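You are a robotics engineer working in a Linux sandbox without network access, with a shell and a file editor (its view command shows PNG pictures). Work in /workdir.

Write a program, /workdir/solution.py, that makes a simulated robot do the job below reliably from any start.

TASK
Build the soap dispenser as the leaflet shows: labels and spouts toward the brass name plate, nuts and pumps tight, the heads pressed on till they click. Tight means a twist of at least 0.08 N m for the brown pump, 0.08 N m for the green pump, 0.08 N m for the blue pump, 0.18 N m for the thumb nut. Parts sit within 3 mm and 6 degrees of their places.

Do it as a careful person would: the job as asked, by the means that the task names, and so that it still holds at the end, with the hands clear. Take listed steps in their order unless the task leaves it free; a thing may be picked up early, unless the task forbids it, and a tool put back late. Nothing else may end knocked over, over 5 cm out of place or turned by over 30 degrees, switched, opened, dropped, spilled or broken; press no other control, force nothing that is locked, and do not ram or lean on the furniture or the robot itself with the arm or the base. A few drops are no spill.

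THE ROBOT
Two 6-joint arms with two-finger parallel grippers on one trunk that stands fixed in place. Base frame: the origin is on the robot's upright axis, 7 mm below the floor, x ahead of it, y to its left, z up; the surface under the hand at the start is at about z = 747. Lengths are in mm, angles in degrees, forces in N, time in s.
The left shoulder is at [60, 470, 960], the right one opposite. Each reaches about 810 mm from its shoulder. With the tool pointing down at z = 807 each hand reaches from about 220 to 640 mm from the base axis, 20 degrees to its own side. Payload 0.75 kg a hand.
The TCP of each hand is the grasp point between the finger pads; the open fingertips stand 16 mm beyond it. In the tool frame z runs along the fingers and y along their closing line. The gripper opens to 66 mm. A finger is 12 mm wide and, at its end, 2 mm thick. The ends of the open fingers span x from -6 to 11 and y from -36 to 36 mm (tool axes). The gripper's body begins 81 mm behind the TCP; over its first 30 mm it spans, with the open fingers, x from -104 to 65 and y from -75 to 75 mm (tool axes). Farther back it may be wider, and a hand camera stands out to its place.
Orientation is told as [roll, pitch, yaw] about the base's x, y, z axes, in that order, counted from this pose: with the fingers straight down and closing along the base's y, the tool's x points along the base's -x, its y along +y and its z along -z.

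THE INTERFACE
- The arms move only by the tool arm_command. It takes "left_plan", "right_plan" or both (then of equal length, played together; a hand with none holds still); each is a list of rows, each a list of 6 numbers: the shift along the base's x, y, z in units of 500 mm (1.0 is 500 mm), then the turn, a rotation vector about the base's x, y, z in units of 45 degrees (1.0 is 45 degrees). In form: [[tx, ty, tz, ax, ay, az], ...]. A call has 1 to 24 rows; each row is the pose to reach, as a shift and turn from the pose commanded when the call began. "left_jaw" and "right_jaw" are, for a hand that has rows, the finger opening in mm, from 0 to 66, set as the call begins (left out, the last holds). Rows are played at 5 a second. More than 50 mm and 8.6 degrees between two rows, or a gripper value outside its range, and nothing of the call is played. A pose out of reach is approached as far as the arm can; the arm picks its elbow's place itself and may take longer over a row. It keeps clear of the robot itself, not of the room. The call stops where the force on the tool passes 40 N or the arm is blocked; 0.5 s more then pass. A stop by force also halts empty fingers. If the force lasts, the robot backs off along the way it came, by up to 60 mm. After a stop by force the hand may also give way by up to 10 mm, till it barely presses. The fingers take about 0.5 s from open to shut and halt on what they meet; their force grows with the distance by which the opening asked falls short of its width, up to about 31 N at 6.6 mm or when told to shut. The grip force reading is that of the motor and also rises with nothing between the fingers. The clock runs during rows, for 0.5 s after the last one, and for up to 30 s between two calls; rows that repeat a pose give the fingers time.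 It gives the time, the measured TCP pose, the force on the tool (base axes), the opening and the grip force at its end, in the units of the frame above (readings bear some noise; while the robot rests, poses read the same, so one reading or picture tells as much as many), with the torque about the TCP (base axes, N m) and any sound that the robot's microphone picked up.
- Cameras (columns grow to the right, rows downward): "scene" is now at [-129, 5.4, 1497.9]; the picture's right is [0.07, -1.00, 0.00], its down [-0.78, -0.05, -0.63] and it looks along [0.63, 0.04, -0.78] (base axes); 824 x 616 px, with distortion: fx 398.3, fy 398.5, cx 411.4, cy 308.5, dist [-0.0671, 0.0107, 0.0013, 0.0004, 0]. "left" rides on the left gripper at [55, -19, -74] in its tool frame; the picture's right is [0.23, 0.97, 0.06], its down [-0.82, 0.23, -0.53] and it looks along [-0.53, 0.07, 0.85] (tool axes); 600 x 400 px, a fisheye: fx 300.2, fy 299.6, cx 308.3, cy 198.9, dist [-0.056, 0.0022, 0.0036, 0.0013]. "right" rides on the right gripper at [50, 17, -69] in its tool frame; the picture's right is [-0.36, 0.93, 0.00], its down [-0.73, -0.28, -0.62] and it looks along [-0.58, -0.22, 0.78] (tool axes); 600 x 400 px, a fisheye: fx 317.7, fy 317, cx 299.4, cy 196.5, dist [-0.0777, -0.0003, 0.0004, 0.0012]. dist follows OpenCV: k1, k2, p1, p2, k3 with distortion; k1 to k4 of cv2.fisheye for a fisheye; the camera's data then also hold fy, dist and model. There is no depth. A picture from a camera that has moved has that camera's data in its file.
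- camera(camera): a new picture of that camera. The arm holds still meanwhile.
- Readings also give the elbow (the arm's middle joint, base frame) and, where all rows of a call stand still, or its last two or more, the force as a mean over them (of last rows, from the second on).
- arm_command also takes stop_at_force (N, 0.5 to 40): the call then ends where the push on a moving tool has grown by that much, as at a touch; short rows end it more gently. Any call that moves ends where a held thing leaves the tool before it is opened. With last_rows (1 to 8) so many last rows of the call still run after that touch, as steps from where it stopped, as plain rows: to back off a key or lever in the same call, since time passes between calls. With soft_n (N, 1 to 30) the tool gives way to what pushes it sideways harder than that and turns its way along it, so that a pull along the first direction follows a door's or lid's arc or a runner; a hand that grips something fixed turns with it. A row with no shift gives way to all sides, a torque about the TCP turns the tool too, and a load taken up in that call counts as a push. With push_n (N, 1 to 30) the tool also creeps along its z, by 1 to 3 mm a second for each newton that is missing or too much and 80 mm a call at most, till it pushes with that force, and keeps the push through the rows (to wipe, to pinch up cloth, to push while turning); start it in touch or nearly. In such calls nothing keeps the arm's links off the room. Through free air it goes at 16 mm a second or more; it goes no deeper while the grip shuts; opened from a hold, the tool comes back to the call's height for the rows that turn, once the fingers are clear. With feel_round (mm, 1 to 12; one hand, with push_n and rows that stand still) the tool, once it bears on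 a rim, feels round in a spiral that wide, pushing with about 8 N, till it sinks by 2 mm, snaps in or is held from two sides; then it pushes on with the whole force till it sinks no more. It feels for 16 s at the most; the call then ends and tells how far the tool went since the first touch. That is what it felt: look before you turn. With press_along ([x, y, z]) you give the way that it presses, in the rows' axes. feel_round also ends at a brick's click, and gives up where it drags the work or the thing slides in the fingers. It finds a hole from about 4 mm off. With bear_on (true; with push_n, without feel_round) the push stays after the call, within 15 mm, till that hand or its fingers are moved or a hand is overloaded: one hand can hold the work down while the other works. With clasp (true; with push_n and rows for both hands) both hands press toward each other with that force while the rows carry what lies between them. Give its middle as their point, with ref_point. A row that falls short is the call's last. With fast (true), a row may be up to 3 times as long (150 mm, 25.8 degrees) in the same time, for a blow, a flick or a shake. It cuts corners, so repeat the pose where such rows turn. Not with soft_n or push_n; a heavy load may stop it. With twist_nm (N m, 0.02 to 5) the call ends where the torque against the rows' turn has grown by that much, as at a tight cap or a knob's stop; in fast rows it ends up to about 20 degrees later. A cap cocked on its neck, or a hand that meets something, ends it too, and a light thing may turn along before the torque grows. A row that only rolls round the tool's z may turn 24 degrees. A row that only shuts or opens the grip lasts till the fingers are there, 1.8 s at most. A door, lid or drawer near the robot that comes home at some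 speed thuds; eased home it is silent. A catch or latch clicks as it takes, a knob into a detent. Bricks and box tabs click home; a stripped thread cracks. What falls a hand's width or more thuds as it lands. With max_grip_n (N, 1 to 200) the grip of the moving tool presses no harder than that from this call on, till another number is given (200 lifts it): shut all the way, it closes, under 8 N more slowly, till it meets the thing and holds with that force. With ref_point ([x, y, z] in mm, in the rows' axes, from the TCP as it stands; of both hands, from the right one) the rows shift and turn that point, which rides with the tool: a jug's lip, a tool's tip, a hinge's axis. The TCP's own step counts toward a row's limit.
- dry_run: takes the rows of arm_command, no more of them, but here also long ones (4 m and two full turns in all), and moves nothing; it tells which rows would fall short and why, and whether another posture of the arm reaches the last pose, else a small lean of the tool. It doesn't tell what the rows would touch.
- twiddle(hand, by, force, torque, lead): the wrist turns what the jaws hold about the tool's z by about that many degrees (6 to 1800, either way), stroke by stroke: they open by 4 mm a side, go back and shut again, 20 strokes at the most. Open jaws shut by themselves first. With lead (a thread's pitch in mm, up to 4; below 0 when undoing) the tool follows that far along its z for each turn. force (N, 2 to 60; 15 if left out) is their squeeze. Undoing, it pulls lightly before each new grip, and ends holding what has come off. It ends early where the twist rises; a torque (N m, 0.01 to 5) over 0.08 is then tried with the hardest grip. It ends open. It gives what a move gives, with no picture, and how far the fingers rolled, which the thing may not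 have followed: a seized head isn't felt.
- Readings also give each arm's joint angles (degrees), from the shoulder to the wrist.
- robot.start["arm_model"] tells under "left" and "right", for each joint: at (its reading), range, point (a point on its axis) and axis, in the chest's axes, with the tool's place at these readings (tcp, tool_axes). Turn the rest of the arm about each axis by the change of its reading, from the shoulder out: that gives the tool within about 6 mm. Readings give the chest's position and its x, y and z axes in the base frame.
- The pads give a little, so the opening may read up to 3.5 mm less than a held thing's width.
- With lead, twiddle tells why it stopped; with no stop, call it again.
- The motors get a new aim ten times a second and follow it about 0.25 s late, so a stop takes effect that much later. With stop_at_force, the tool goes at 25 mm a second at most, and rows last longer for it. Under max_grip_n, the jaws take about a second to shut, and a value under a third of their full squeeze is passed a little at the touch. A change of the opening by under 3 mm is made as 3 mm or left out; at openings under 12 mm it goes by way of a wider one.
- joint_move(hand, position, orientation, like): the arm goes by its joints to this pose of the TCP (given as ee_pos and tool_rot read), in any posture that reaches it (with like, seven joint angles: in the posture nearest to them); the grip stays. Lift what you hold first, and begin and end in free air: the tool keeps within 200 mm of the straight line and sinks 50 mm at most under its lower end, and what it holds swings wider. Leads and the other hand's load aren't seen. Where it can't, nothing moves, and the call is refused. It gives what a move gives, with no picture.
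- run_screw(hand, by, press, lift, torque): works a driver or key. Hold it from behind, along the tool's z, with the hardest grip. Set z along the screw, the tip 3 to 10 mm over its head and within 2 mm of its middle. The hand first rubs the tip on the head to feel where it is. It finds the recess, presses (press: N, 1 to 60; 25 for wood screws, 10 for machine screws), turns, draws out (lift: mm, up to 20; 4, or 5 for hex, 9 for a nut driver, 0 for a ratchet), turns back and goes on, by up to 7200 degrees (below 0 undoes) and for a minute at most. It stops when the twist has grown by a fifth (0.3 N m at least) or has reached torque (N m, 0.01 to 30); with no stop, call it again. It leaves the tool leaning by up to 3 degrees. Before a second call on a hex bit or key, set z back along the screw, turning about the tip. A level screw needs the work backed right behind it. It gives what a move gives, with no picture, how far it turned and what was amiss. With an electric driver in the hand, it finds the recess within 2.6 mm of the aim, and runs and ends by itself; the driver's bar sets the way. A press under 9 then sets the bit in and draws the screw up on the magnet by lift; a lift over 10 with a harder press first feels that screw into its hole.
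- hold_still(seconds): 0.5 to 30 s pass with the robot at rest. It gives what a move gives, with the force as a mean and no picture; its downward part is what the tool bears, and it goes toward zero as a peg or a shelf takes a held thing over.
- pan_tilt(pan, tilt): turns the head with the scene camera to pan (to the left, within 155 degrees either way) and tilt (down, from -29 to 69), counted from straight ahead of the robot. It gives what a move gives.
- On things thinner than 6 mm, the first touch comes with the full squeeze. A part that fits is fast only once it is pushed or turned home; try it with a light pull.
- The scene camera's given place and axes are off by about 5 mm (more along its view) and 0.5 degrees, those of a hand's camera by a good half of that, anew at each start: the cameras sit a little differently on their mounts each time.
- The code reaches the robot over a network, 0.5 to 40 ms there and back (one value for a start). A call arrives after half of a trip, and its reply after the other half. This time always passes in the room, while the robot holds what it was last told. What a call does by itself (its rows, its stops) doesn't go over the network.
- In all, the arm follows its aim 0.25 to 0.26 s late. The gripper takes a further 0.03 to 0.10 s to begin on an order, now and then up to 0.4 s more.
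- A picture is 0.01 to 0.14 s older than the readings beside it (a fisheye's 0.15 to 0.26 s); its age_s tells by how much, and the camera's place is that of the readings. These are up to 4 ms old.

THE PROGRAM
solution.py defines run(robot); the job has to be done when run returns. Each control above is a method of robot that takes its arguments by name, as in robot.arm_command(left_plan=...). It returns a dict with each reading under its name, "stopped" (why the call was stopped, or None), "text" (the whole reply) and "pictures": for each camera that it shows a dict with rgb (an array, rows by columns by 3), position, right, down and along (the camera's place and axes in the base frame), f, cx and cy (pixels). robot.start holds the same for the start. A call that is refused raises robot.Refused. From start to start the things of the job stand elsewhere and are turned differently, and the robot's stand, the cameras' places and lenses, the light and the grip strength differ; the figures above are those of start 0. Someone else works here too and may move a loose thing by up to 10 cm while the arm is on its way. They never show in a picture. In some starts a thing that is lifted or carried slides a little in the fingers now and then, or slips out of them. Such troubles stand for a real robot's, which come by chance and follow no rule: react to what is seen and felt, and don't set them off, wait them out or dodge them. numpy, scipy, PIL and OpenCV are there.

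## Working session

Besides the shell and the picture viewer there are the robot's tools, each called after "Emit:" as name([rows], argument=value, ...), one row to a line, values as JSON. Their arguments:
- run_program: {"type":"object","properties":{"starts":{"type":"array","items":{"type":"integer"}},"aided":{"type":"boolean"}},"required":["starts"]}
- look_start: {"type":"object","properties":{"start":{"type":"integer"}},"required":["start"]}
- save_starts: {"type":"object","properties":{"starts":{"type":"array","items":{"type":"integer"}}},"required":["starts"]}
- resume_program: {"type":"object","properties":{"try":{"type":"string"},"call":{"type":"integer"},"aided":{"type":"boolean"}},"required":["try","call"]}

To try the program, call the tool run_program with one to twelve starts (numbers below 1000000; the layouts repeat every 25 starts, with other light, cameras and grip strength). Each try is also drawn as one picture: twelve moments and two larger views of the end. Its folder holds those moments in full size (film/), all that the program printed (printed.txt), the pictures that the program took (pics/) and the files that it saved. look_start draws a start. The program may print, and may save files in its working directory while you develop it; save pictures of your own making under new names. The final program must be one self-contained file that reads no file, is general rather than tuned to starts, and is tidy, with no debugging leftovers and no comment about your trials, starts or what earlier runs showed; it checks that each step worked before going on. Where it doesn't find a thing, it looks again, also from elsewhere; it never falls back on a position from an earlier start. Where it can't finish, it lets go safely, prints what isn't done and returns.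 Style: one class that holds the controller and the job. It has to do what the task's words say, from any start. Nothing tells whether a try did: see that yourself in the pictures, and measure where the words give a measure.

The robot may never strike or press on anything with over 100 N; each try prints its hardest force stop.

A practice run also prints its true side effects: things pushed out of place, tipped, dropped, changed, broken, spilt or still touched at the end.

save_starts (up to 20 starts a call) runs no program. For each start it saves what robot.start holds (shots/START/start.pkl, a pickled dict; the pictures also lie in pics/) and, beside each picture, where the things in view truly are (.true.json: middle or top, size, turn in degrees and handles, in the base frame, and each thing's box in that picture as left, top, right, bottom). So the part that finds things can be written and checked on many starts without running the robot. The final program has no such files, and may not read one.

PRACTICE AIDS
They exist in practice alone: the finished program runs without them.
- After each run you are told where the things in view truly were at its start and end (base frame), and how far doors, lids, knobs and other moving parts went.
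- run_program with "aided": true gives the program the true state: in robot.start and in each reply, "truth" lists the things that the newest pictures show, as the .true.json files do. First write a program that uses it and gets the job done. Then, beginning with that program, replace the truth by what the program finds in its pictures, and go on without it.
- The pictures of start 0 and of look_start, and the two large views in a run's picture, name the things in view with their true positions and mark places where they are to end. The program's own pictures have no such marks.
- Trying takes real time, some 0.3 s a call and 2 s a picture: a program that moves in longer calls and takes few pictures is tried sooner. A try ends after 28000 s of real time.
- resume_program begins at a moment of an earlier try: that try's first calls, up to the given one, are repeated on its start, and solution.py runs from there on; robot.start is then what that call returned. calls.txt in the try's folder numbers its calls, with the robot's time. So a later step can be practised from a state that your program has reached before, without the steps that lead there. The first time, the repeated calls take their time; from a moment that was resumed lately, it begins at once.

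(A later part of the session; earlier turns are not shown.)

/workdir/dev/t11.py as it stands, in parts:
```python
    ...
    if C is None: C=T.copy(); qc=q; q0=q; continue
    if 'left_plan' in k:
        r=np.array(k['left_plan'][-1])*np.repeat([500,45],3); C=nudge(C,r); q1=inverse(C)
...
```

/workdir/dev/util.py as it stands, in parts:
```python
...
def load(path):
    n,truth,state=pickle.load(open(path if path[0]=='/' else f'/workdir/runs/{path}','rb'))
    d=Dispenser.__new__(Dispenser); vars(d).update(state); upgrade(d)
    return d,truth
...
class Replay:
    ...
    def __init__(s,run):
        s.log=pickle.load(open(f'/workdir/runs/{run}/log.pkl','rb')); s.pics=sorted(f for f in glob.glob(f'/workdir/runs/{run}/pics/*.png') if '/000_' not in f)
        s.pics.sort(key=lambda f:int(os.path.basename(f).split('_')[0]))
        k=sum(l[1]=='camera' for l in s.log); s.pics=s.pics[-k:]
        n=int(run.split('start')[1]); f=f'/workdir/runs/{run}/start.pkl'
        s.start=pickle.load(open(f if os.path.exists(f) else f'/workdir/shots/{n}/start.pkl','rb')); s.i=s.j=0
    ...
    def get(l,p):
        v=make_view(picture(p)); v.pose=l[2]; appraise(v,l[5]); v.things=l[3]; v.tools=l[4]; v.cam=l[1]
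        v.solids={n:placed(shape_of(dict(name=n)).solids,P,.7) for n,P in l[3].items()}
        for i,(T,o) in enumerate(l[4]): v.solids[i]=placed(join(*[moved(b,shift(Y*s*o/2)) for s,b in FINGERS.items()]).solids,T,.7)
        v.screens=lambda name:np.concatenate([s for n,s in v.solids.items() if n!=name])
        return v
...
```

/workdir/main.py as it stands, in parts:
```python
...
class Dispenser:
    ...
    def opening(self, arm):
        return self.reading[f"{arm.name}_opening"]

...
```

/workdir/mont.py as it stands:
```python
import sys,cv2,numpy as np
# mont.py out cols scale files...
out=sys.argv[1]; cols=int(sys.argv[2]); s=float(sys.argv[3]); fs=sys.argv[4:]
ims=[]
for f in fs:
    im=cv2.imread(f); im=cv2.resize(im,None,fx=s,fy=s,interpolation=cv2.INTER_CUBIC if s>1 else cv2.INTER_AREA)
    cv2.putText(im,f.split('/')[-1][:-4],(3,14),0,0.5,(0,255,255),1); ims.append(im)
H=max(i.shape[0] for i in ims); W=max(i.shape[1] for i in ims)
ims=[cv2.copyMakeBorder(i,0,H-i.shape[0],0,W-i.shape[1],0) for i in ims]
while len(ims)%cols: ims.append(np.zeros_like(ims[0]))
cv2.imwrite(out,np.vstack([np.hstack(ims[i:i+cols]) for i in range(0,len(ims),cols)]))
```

```bash
cd /workdir && for r in 3 11; do echo "## $r"; ./lg 034_start$r | grep -E 'Trouble|TROUBLE|BEGIN|stopped|heard|stray|slid|site|move|Error' | head -64 | cut -c1-130; done
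```

```text
## 3
[34] site [524.01 154.41 728.38] [494.01 354.41 728.38] 693.4
[34] move blue bottle left 1.9 [500. 570. 728.54] 46 0.2 [ 0. 0. 70.]
[54] move base left 1.0 [513.98 220.67 728.67] 14 9.0 [ 0. 0. 70.]
[65] site [504.73 205.53 728.96] [494.73 355.53 728.96] 649.3
[65] move base left 0.9 [499.73 280.53 728.96] 14 9.0 [ 0. 0. 70.]
[78] site [491.68 262.09 728.88] [501.68 362.09 728.88] 607.6
[78] move base left 1.1 [496.68 312.09 728.88] 14 9.0 [ 0. 0. 70.]
[93] site [488.66 296.02 728.83] [488.66 296.02 728.83] 586.2
[93] BEGIN brown bottle t 171.1
[93] move brown bottle left 1.2 [452.51 346.4 740.8 ] 46 12.0 [ 0. 0. 70.]
[131] BEGIN green bottle t 215.4
[131] move green bottle left 0.8 [489.58 297.06 741.2 ] 46 0.4 [ 0. 0. 70.]
[157] BEGIN blue bottle t 252.0
[159] move blue bottle left 0.7 [525.68 245.99 741.27] 46 0.3 [ 0. 0. 70.]
[170] arm_command stopped: stopped in row 6 (left hand): the held thing left the tool
Trouble: the left arm was stopped: stopped in row 6 (left hand): the held thing left the tool
[170] TROUBLE swing < glide < pick < fetch < mount < install
[177] move blue bottle left 3.9 [575. 555. 728.94] 46 36.0 [ 0. 0. 70.]
[200] move blue bottle left 0.8 [525.39 245.78 740.84] 46 0.3 [ 0. 0. 70.]
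[231] BEGIN lock bar t 368.4
[231] move lock bar left 2.0 [489.81 296.33 836.49] 40 0.1 [ 0. 0. 70.]
[243] slid lock bar 4.4
[271] BEGIN first nut t 410.3
[271] move first nut left 1.1 [422.49 390.73 842.41] 26 0.1 [ 0. 0. 70.]
[354] arm_command stopped: stopped in row 22 (left hand): the torque grew by the amount asked
[363] BEGIN second nut t 557.9
[363] move second nut right 3.1 [275. 75. 729.21] 26 9.0 [ 0. 0. 70.]
[373] arm_command stopped: stopped in row 6 (right hand): the held thing left the tool
Trouble: the right arm was stopped: stopped in row 6 (right hand): the held thing left the tool
[373] TROUBLE swing < glide < pick < relay < set_aside < fetch < mount < install
[379] move second nut right 3.0 [245. 45. 729.36] 26 9.0 [ 0. 0. 70.]
[397] move second nut left 1.5 [275. 105. 729.48] 26 8.9 [ 0. 0. 70.]
[418] move second nut left 1.3 [557.26 205.87 842.28] 26 0.0 [ 0. 0. 70.]
[438] arm_command stopped: stopped in row 5 (left hand): the force on the tool passed its limit at 40 N (the readings are from aft
[443] slid second nut 10.3
[443] stray [ 0.87 -0.99 4.37 -3.51 -2.83 -0.45]
Trouble: the second nut has slid in the fingers
[443] TROUBLE check_hold < line_up < mount < install
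[445] arm_command stopped: stopped in row 4 (left hand): the force on the tool passed its limit at 40 N (the readings are from aft
Trouble: the left arm was stopped: stopped in row 4 (left hand): the force on the tool passed its limit at 40 N (the readings are 
[445] TROUBLE swing < follow_route < travel < relay < set_aside < recover
[446] arm_command stopped: stopped in row 3 (left hand): the force on the tool passed its limit at 40 N (the readings are from aft
Trouble: the left arm was stopped: stopped in row 3 (left hand): the force on the tool passed its limit at 40 N (the readings are 
[446] TROUBLE swing < follow_route < travel < relay < set_aside < recover
[447] arm_command stopped: stopped in row 3 (left hand): the force on the tool passed its limit at 40 N (the readings are from aft
Trouble: the left arm was stopped: stopped in row 3 (left hand): the force on the tool passed its limit at 40 N (the readings are 
[447] TROUBLE swing < follow_route < travel < relay < set_aside < recover
[448] arm_command stopped: stopped in row 5 (left hand): the force on the tool passed its limit at 40 N (the readings are from aft
Trouble: the left arm was stopped: stopped in row 5 (left hand): the force on the tool passed its limit at 40 N (the readings are 
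[448] TROUBLE swing < follow_route < travel < relay < set_aside < recover
[449] arm_command stopped: stopped in row 5 (left hand): the force on the tool passed its limit at 40 N (the readings are from aft
Trouble: the left arm was stopped: stopped in row 5 (left hand): the force on the tool passed its limit at 40 N (the readings are 
[449] TROUBLE swing < follow_route < travel < relay < set_aside < recover
[451] arm_command stopped: stopped in row 7 (left hand): the held thing left the tool
Trouble: the left arm was stopped: stopped in row 7 (left hand): the held thing left the tool
[451] TROUBLE swing < follow_route < travel < relay < set_aside < recover
## 11
[38] site [ 424.38 -185.15 743.98] [ 424.38 -185.15 743.98] 576.5
[38] BEGIN brown bottle t 95.7
[38] move brown bottle right 2.1 [ 430.31 -123.43 755.98] 46 11.9 [ -2.79 -16.3 78.27]
[69] BEGIN green bottle t 138.4
[72] move green bottle left 2.3 [290. 0. 743.69] 21 9.3 [ 0. 0. 70.]
[93] move green bottle right 0.9 [ 424.03 -185.44 755.55] 46 0.2 [ 0. 0. 70.]
[122] BEGIN blue bottle t 224.8
[122] move blue bottle left 3.0 [260. -15. 743.77] 21 26.9 [ 0. 0. 70.]
[142] move blue bottle right 1.0 [ 418.37 -246.24 755.9 ] 46 0.1 [ 0. 0. 70.]
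[161] slid blue bottle 14.1
[179] BEGIN lock bar t 306.5
[179] move lock bar left 3.5 [365. 15. 744.02] 40 0.2 [ 0. 0. 70.]
[201] move lock bar right 2.2 [ 424.22 -184.53 851.43] 40 0.2 [ 0. 0. 70.]
[218] arm_command stopped: stopped in row 9 (right hand): the held thing left the tool
Trouble: the right arm was stopped: stopped in row 9 (right hand): the held thing left the tool
[218] TROUBLE swing < follow_route < travel < fetch < mount < install
[224] move first nut right 2.7 [260. 30. 744.02] 26 8.9 [-6.58 69.69 12. ]
[249] move first nut left 1.4 [260. 30. 744.13] 26 0.0 [ 0. 0. 70.]
[269] move first nut left 1.2 [260. 30. 744.13] 26 0.0 [ 0. 0. 70.]
[287] move first nut left 1.2 [275. 30. 744.11] 26 0.0 [ 0. 0. 70.]
Trouble: the second nut can't be moved
[310] TROUBLE set_aside < set_aside < fetch < mount < install
[317] move first nut left 1.4 [260. 45. 744.29] 26 0.0 [ 0. 0. 70.]
[335] move second nut right 1.7 [275. -75. 744.33] 26 17.9 [ 0. 0. 70.]
Trouble: the second nut isn't where it was
[340] TROUBLE confirm < grasp < pick < relay < set_aside < set_aside < fetch < mount < install
[379] move first nut left 1.3 [275. 30. 744.17] 26 0.0 [ 0. 0. 70.]
[415] move first nut right 1.4 [260. 30. 744.25] 26 0.1 [ 0. 0. 70.]
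[438] move first nut left 1.4 [275. 30. 744.28] 26 0.0 [ 0. 0. 70.]
Trouble: the second nut can't be moved
[462] TROUBLE set_aside < set_aside < fetch < mount < install
[468] move first nut left 1.2 [275. 15. 744.24] 26 0.0 [ 0. 0. 70.]
[486] move second nut right 1.1 [ 275. -105. 744.22] 26 0.1 [ 0. 0. 70.]
Trouble: the second nut isn't where it was
[493] TROUBLE confirm < grasp < pick < relay < set_aside < set_aside < fetch < mount < install
[531] move first nut left 1.4 [260. 15. 744.49] 26 0.0 [ 0. 0. 70.]
[567] move first nut right 1.4 [290. 15. 744.62] 26 0.1 [ 0. 0. 70.]
[586] move second nut right 1.1 [ 290. -105. 744.65] 26 0.0 [ 0. 0. 70.]
[596] arm_command stopped: stopped in row 3 (right hand): the force on the tool passed its limit at 40 N (the readings are from af
Trouble: the right arm was stopped: stopped in row 3 (right hand): the force on the tool passed its limit at 40 N (the readings ar
[596] TROUBLE swing < glide < settle < grasp < pick < relay < set_aside < set_aside < fetch < mount < install
[601] move lock bar right 1.3 [ 424.27 -184.31 851.71] 40 0.1 [ 0. 0. 70.]
Trouble: the grip missed the lock bar
[609] TROUBLE shut < grasp < pick < fetch < mount < install
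```

```bash
cd /workdir && ./lg 034_start0 135 166 | grep -v checkpoint | head -40; ls runs/034_start0/o | tail -22 | tr '\n' ' '
```

```text
[136] left base:80 bar:91 rB:51 rH:75 2N:86
[136] line [-1.1 1.86 2.63] [ 0.65 0.22 -0.09]
[136] truly [-1.37 0.97 24.84 0. 1.54]
[138] left base:80 bar:91 rB:54 bP:79 rH:75 1N:90 2N:86
[138] line [ 0.68 -1.05 2.04] [ 0.19 -0.14 -0.09]
[138] truly [-0.22 -0.94 24.84 1. 1.54]
[140] left base:81 bar:92 rB:52 bP:67 rH:76 1N:90 2N:85
[140] line [ 0.51 -1.22 1.46] [ 0.12 -0.06 0.02]
[140] truly [-0.22 -0.94 23.83 1. 1.54]
[142] left base:80 bar:92 rB:53 bP:48 rH:75 2N:84
[142] line [ 0.18 -0.54 0.96] [0.21 0.01 0.03]
[142] truly [-0.22 -0.94 23.82 0. 1.54]
[144] left base:78 bar:92 rB:49 rH:76 2N:87
[144] sunk [ 0.15 1.3 13.35 0.52 0.13 -0.09] [1.6, -1.4, 3.2]
[144] truly [-0.35 1.06 12.82 0. 1.54]
[148] left base:74 bar:91 rB:73 bP:72 rH:80 bH:62 1N:87 2N:86
[148] seated brown bottle [ 0.3 -0.23 0. -0.38 -0.27 1.13] 72 79
[148] truly [-0.31 1.06 -0.18 0. 0.54]
[148] BEGIN green bottle t 228.9
[148] move green bottle left 0.7 [351.28 108.24 756.21] 46 0.2 [ 0. 0. 70.]
[150] jump green bottle [28.55 -0.68 2.29 1.36 0.8 0.51 -0.39]
[150] left lf:90 base:82 bar:82 rB:79 gB:67 rH:32 2N:87
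[152] left lf:92 base:79 bar:82 rB:80 gB:64 rH:5 2N:81
[154] gripped green bottle 46.9 [ 0.45 0.86 -0.2 -0.24 -0.07 -0.27]
[156] arm_command stopped: stopped in row 6 (left hand): the held thing left the tool
Trouble: the left arm was stopped: stopped in row 6 (left hand): the held thing left the tool
[156] TROUBLE swing < glide < pick < fetch < mount < install
[163] seek green bottle [405. 282. 767.] [81 99 81 13]
[163] left lf:89 base:75 st:57 bar:71 gB:?30 bB:75 bP:51 gH:55
[166] seek green bottle [403. 283. 767.] [69 33 48 12]
[166] left lf:90 base:71 bar:76 rB:79 gB:?34 bB:82 bP:68
0103.jpg 0111.jpg 0116.jpg 0118.jpg 0121.jpg 0126.jpg 0129.jpg 0132.jpg 0134.jpg 0136.jpg 0138.jpg 0140.jpg 0142.jpg 0144.jpg 0148.jpg 0150.jpg 0152.jpg 0163.jpg 0166.jpg 0169.jpg 0171.jpg 0197.jpg 
```

```bash
cd /workdir && ./lg 034_start3 425 444 | grep -v checkpoint; echo; ./lg 034_start14 196 206;  ./lg 034_start14 396 406; ./lg 034_start14 444 456
```

```text
[425] gripped second nut 24.8 [ 0.87 0.16 -0.13 0.03 0.2 -0.44]
[428] left gP:60 rH:73 gH:73 bH:77 2N:68
[430] left lf:88 base:76 st:56 bar:71 gB:77 bB:65 2N:63
[433] left lf:87 base:46 bar:78 rB:72 gB:80 bB:80 gP:77 1N:89 2N:74
[433] line [ 0.72 1.12 17.48] [0.06 0.58 0.42]
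[433] truly [ 0.61 1.13 25.31 0. 0. ]
[435] left lf:86 base:42 bar:57 rB:74 gB:80 bB:80 gP:75 1N:88 2N:59
[435] line [ 0.76 -0.92 10.81] [ 0.06 -0.09 -0.1 ]
[435] truly [ 1.45 0.47 18.24 1. -0. ]
[437] left lf:89 base:43 bar:55 rB:80 gB:80 bB:79 gP:78 2N:70
[437] line [-0.28 -0.48 3.81] [-0.05 -0.3 -0.1 ]
[437] truly [ 0.88 -0.3 11.16 1. -0. ]
[438] arm_command stopped: stopped in row 5 (left hand): the force on the tool passed its limit at 40 N (the readings are from after the stop)
[438] set [-0.61 0.7 5.86 -0.3 -0.02 -0.16]
[440] pulled [0.16 2.93 9.89 1.13 0.31 0.36] [-6.5, 4.5, -16.9]
[443] slid second nut 10.3
[443] jump first nut [26.09 -1.84 -4.57 -1.71 -0.04 -0.33 0.01]
[443] left lf:88 base:31 bar:25 bB:50 gP:77 1N:83 2N:72
[443] stray [ 0.87 -0.99 4.37 -3.51 -2.83 -0.45]
Trouble: the second nut has slid in the fingers
[443] TROUBLE check_hold < line_up < mount < install

[197] gripped brown bottle 46.8 [ 0.35 -0.2 0.51 -0. 0.01 -0.04]
[200] left lf:79 st:?0 bar:81 rB:36 bB:35
[203] left lf:89 base:81 st:?0 bar:88 rB:?30 gB:75 bB:28 gP:74
[205] left base:79 st:?0 bar:84 rB:?30 gB:80 gP:76
[205] stray [-0.34 0. 0.51 0. 0.01 -0.04]
Trouble: the brown bottle has slid in the fingers
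[205] TROUBLE check_hold < line_up < mount < install
[205] checkpoint trouble205
[397] gripped first nut 24.8 [ 0.61 0.65 -1.31 -0. 0.36 -0.06]
[400] left st:?0 rP:57 rH:64 gH:64 1N:75 2N:84
[403] slid first nut 3.2
[403] jump leaflet [34.5 -0.49 -1.18 -0.72 1.41 -0.04 0.22]
[403] left lf:71 base:68 st:?37 bar:66 gB:86 bB:84 gP:74 1N:74
[406] jump brown bottle [55.31 3.14 -0.61 -3.41 -1.65 1.64 -3.47]
[406] left base:40 st:?0 bar:83 rB:75 gB:78 gP:82 gH:68 1N:79
[406] stray [-0.03 0.46 -0.27 -6.93 -0.11 1.61]
Trouble: the first nut has slid in the fingers
[406] TROUBLE check_hold < line_up < mount < install
[406] checkpoint trouble406
[444] jump base [51.2 -4. 0.36 1.65 0.58 3.42 -0.93]
[444] jump brown bottle [65.52 2.03 0.37 -1.2 -0.27 -3.39 0.59]
[444] jump lock bar [97.87 -2.79 0.19 -1.88 -0.74 -4.37 1.61]
[444] jump green bottle [35.01 1.01 0.19 0.98 -1.89 -0.69 0.8 ]
[444] left base:51 st:?0 bar:79 rB:71 gB:68 gP:82 gH:69 1N:67
[444] line [-5.26 1. -1.35] [-0.24 -3.58 1.04]
[444] truly [ 0.26 -0.1 8.5 4. -0. ]
[446] left base:48 st:?0 bar:76 rB:72 gB:85 gP:84 gH:69 1N:66
[446] line [-1.55 -0.09 1.44] [-0.82 -4.08 0.14]
[446] truly [ 0.72 3.03 11.5 3. -0. ]
[448] left base:49 st:?0 bar:78 rB:75 gB:83 gP:88 gH:70 1N:57
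[448] line [ 0.96 -0.13 4.39] [-1.27 -4.21 0.14]
[448] truly [ 0.2 5.98 14.5 3. -0. ]
[450] left base:39 st:?0 bar:69 rB:75 gB:83 gP:83 gH:69 1N:60
[450] line [0.6 0.09 0.94] [ 0.07 0.15 -0.28]
[450] truly [ 0.2 5.98 10.5 7. -0. ]
[451] set [ 1.65 -0.05 5.63 -0. -0.08 0.2 ]
[453] pulled [-1.06 0.71 4.8 0.09 0.21 -0.18] [-0.4, -1.1, -6.0]
[456] slid first nut 2.6
[456] left base:42 st:?0 bar:72 rB:77 gB:82 gP:83 gH:70 1N:73
[456] stray [-0.69 1.51 -3.41 -4.98 -0.66 0.4 ]
Trouble: the first nut has slid in the fingers
[456] TROUBLE check_hold < line_up < mount < install
[456] checkpoint trouble456
Trouble: the first nut can't be moved
```

```bash
cd /workdir && python mont.py v/a.png 2 1 runs/034_start3/o/04{37,43}.jpg runs/034_start14/o/0{203,406,450}.jpg runs/034_start0/o/0163.jpg
```

```text
(no output)
```

View /workdir/v/a.png

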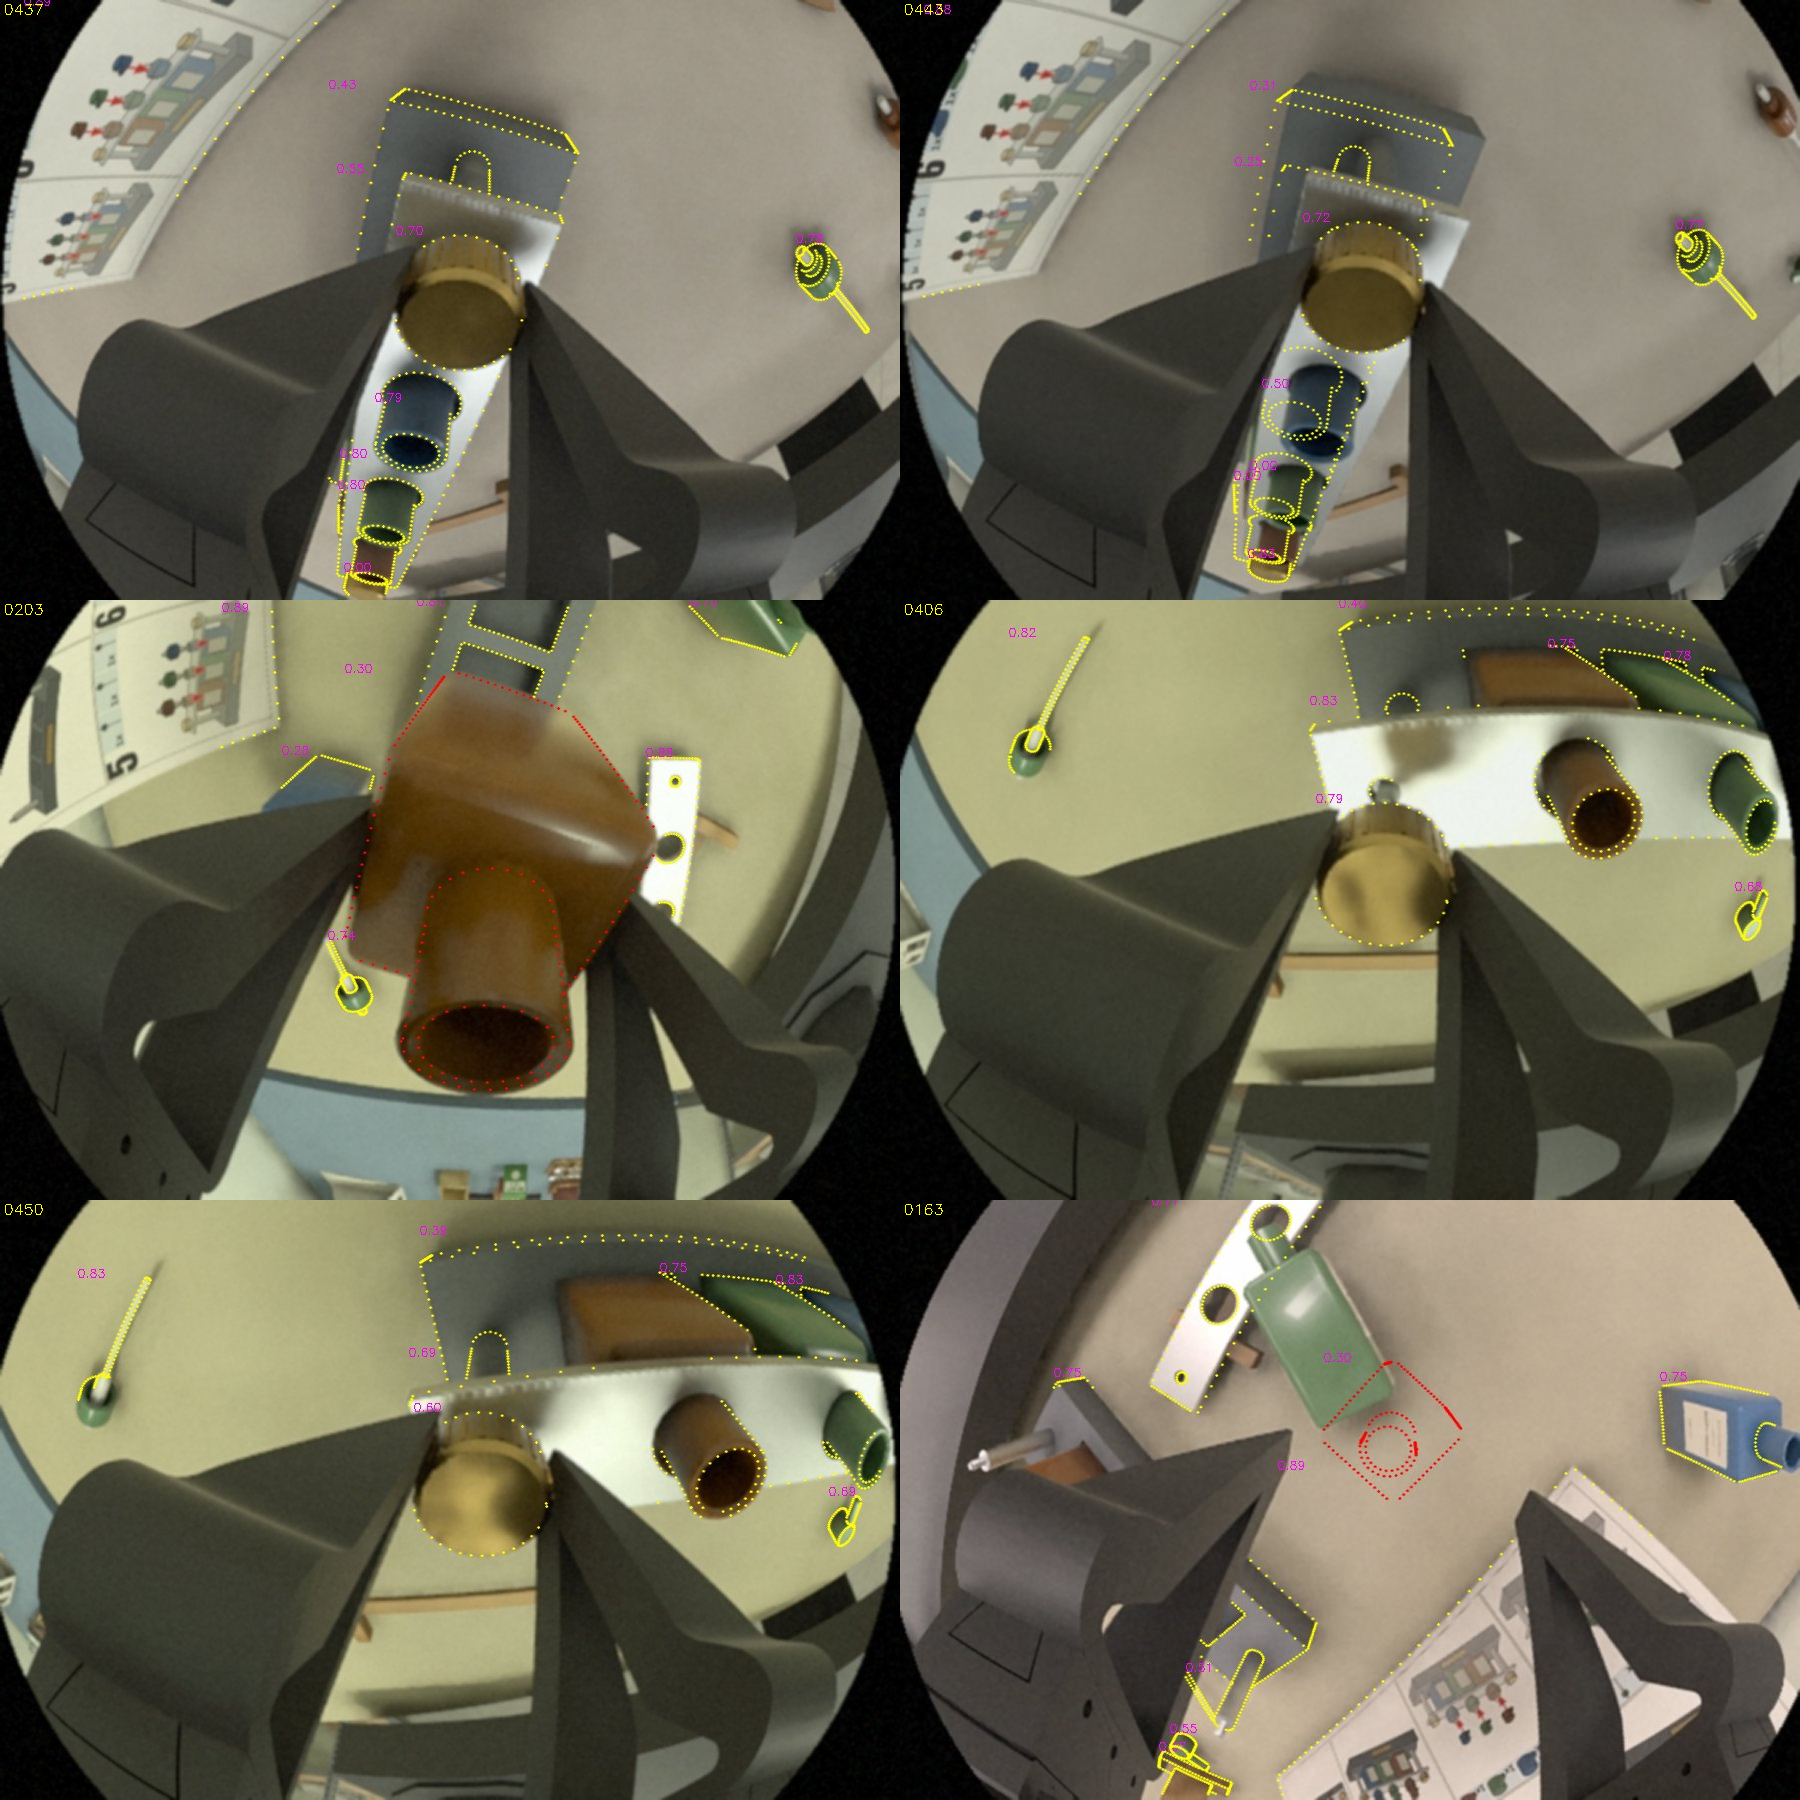

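```bash
cd /workdir && cat > dev/calls.py <<'E'
from util import *
run,a,b=sys.argv[1],int(sys.argv[2]),int(sys.argv[3]); name=sys.argv[4] if len(sys.argv)>4 else '#'
for n,nm,k,o in pickle.load(open(f'/workdir/runs/{run}/log.pkl','rb')):
    if a<=n<=b:
        h='left' if 'left_plan' in k or k.get('camera')=='left' else 'right'
        if nm=='camera': print(n,'cam',h,[(t['centre'],t['yaw'],t['tilt']) for t in o.get('truth',[]) if t['name']==name]); continue
        P=np.array(k[h+'_plan'])*np.repeat([500,45],3)
        print(n,h[0],o['t'],len(P),P[-1].round(1).tolist(),'pos',o[h+'_ee_pos'],'F',o[h+'_force'],'op',o[h+'_opening'],o.get('heard') or '',(o['stopped'] or '')[:60])
E
python dev/calls.py 034_start3 434 444 'thumb nut'; python dev/calls.py 034_start3 353 363;  python dev/calls.py 034_start3 168 177 'blue bottle'; ./lg 034_start3 237 252; ./lg 034_start11 154 168;  python dev/calls.py 034_start11 213 224 'lock bar'
```

```text
434 l 662.2 4 [-0.4, -0.7, -8.2, 0.0, -0.7, -0.5] pos [551.6, 209.2, 880.8] F [15.9, -7.5, -0.8] op 24.8  
435 cam left [([551.0, 207.0, 871.0], 30.0, 1), ([402.0, 386.0, 853.0], 29.0, 0)]
436 l 664.0 3 [0.1, 2.5, -5.3, -0.2, 0.2, 0.3] pos [550.4, 209.5, 874.1] F [15.6, -9.8, -3.0] op 24.8  
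437 cam left [([550.0, 207.0, 864.0], 30.0, 1), ([402.0, 386.0, 853.0], 29.0, 0)]
438 l 666.1 6 [-3.4, 2.6, -29.9, 1.1, 2.3, 0.1] pos [550.2, 210.8, 867.7] F [1.3, -1.3, 2.5] op 24.8  stopped in row 5 (left hand): the force on the tool passed i
439 l 669.6 15 [0.0, 0.0, -0.9, 0.0, 14.9, -315.6] pos [543.2, 204.3, 867.3] F [5.8, -6.0, 5.5] op 24.5  
440 l 671.1 5 [-1.1, -8.9, 36.0, -0.1, -1.7, -0.2] pos [543.4, 207.2, 877.4] F [-6.5, 4.5, -16.9] op 24.5  
441 l 674.7 15 [-0.0, -0.0, 0.0, -9.6, -14.3, 314.7] pos [545.1, 197.3, 885.0] F [3.1, -2.4, -10.5] op 24.5  
442 l 676.2 5 [7.0, 7.6, 6.9, -1.0, -0.4, 1.7] pos [548.5, 202.3, 888.3] F [3.8, -3.7, -11.2] op 24.5  
443 cam left [([548.0, 199.0, 874.0], 22.0, 4), ([402.0, 378.0, 853.0], 28.0, 4)]
444 l 678.6 4 [6.8, 11.3, 5.2, 0.8, 1.5, 0.1] pos [559.5, 223.5, 905.5] F [-19.7, 10.0, -13.3] op 24.5  
353 l 541.9 3 [0.0, 0.0, 0.0, 0.0, 0.0, 0.0] pos [403.3, 387.5, 867.1] F [-4.1, 0.9, -0.2] op 24.5  
354 l 549.2 24 [-0.0, 0.0, -0.9, -3.6, 8.9, -315.9] pos [403.0, 388.5, 867.0] F [-1.6, 0.6, -0.4] op 24.8  stopped in row 22 (left hand): the torque grew by the amount
355 l 550.1 2 [-0.0, 0.0, -0.0, -0.0, 0.1, -1.5] pos [403.0, 388.5, 867.0] F [1.9, -0.8, 0.4] op 24.5  
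356 l 551.1 2 [-0.0, 0.0, -0.0, -0.0, 0.1, -1.5] pos [403.0, 388.5, 867.0] F [2.7, -0.8, 1.5] op 24.5  
357 l 552.0 2 [-0.0, 0.0, -0.0, -0.0, 0.1, -1.5] pos [403.0, 388.6, 866.9] F [2.9, -0.7, 1.1] op 24.5  
358 l 552.9 2 [-0.0, 0.0, -0.0, -0.0, 0.1, -1.5] pos [403.1, 388.7, 866.9] F [2.2, -1.1, 1.0] op 24.5  
359 l 553.9 2 [-0.0, 0.0, -0.0, -0.0, 0.1, -1.5] pos [403.0, 388.8, 866.9] F [0.0, 0.1, -0.5] op 24.5  
360 l 554.8 2 [-0.0, 0.0, -0.0, -0.0, 0.1, -1.5] pos [403.2, 388.9, 866.9] F [1.6, -1.1, -0.3] op 24.5  
361 l 556.1 3 [0.0, 0.0, 0.0, 0.0, 0.0, 0.0] pos [403.5, 389.3, 866.6] F [2.1, -0.1, 0.4] op 39.4  
362 l 557.9 6 [22.9, 6.1, 67.3, -0.7, -2.3, 5.3] pos [424.2, 393.7, 925.6] F [0.5, -0.1, -5.5] op 39.4  
363 cam left []
168 l 269.3 3 [0.0, 0.0, 0.0, 0.0, 0.0, 0.0] pos [494.9, 568.4, 820.2] F [5.8, 1.2, -0.1] op 46.8  
169 l 270.3 2 [-0.8, -0.1, 8.9, 0.0, 0.1, 0.0] pos [492.7, 568.1, 826.3] F [0.7, 0.1, -6.3] op 46.8  
170 l 272.4 7 [-0.6, -0.2, 64.2, 0.0, -0.4, 0.2] pos [495.0, 570.0, 888.3] F [-1.6, -0.1, -1.3] op 0.0  stopped in row 6 (left hand): the held thing left the tool; 
171 l 273.8 4 [4.3, 0.9, 9.9, 0.3, -1.5, 0.0] pos [497.8, 570.5, 890.2] F [-1.5, 0.0, -3.3] op 0.0  
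172 l 275.4 3 [0.0, 0.0, 0.0, 0.0, 0.0, 0.0] pos [497.8, 570.5, 890.2] F [-2.0, -0.4, -4.0] op 59.8  
173 l 278.5 12 [52.8, 57.4, 88.5, 29.4, -12.3, -53.1] pos [556.1, 626.8, 978.0] F [11.1, 2.4, 0.7] op 59.8  
174 cam left [([509.0, 500.0, 755.0], 99.0, 90)]
175 l 282.2 12 [-138.5, -37.9, -130.9, -47.8, 7.0, 41.5] pos [414.4, 590.9, 855.4] F [6.9, 2.7, -3.3] op 59.8  
176 l 285.2 12 [-81.2, -49.1, -34.6, -35.5, 5.9, 51.4] pos [335.3, 539.6, 823.8] F [3.8, 4.5, -4.0] op 59.8  
177 cam left [([509.0, 500.0, 755.0], 99.0, 90)]
[238] gripped lock bar 39.4 [-0. -0.21 0.01 -0.21 -0.02 0.06]
[241] left base:68 bar:76 gP:61
[243] slid lock bar 4.4
[243] left lf:85 base:85 bar:68 gP:87 gH:67 1N:83
[244] left lf:82 base:85 bar:64 gP:86 gH:65 1N:82
[244] line [-1.45 2.03 19.34] [0.02 0.4 0.36]
[244] truly [-3.44 -0.05 45.5 0. 0.49]
[246] left lf:82 base:84 bar:65 gP:87 gH:67 1N:79
[246] line [1.33 0.32 9.71] [ 0.22 0.17 -0.01]
[246] truly [-0.07 1.24 36.5 1. 0.48]
[248] left lf:81 base:80 bar:68 gB:35 gP:88 gH:69 1N:83
[248] line [ 2.53 -1.07 8.38] [-0.06 -0.33 -0.11]
[248] truly [ 2.13 0.89 35.5 1. 0.48]
[250] left lf:84 base:85 bar:72 gP:88 gH:64 1N:82
[250] line [-1.01 0.26 2.62] [-0.04 -0.23 -0.18]
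[250] truly [-1.24 -0.38 29.5 1. 0.48]
[252] left lf:84 base:85 bar:72 gP:88 gH:67 1N:84
[252] line [-0.84 0.08 3.09] [-0.07 -0.27 -0.2 ]
[252] truly [-1.24 -0.38 29.5 1. 0.48]
[155] gripped blue bottle 46.9 [-0.38 1.14 1.59 -0.16 0.01 0.06]
[158] right bar:81 bB:50 1N:?0
[161] slid blue bottle 14.1
[161] right lf:89 base:81 bar:85 bB:56 bH:78 1N:?0 2N:74
[163] right lf:91 base:77 bar:79 rB:74 gB:75 bB:55 bH:71 1N:?0
[163] line [ 2.14 0.83 21.33] [ 0.09 -0.12 0.43]
[163] truly [-1.99 2.74 44. 0. -0.55]
[165] right lf:91 base:82 bar:77 rB:79 gB:73 bB:52 bH:78 1N:?0
[165] line [-0.62 0.03 10.46] [0.21 0.25 0.11]
[165] truly [-0.71 -0.16 34. 0. -0.55]
[167] right lf:92 base:82 bar:78 rB:84 gB:78 bB:52 bH:84 1N:?0
[167] line [-0.09 -1.05 4.35] [-0.06 0.16 -0.47]
[167] truly [ 0.2 0.93 28. 0. -1.55]
213 r 361.0 3 [0.0, 0.0, 0.0, 0.0, 0.0, 0.0] pos [363.5, 18.7, 761.7] F [-8.5, -13.7, 1.3] op 39.4  
214 r 361.9 2 [2.1, 3.4, 25.9, 1.2, -0.7, -0.1] pos [362.2, 17.9, 766.1] F [4.0, 6.2, -6.2] op 39.4  
215 r 363.8 7 [0.4, -1.8, 66.6, 0.2, -0.6, -0.4] pos [363.1, 17.9, 830.9] F [0.4, 0.6, -8.0] op 39.4  
216 cam right [([367.0, 11.0, 819.0], -174.0, 0)]
217 r 367.2 13 [15.9, -139.9, 150.9, 3.1, 0.7, -50.5] pos [382.6, -113.4, 995.0] F [8.3, 11.3, 0.4] op 39.4  
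218 r 370.1 13 [47.6, -61.0, -84.4, 3.0, 1.0, -50.6] pos [391.1, -209.7, 993.4] F [4.3, 3.1, 2.3] op 0.0  stopped in row 9 (right hand): the held thing left the tool;
219 l 371.4 4 [1.4, 0.3, 1.4, 0.2, -0.1, -0.2] pos [259.7, 519.8, 1060.9] F [-3.9, 0.4, -3.8] op 54.4  
220 l 372.5 3 [0.0, 0.0, 0.0, 0.0, 0.0, 0.0] pos [259.8, 519.3, 1060.9] F [-2.7, -0.1, -2.7] op 54.4  
221 r 373.9 4 [1.8, 1.5, 9.3, 0.9, -1.1, -0.0] pos [391.4, -210.1, 995.0] F [-1.0, -0.5, -4.0] op 0.0  
222 r 375.4 3 [0.0, 0.0, 0.0, 0.0, 0.0, 0.0] pos [391.3, -210.0, 995.0] F [-1.1, -0.8, -5.2] op 54.1  
223 r 379.5 16 [-32.5, -85.6, -48.8, 8.5, 30.6, -79.4] pos [360.3, -293.8, 952.7] F [10.4, 3.2, -1.1] op 54.1  
224 cam right [([338.0, -230.0, 759.0], 93.0, 176)]
```

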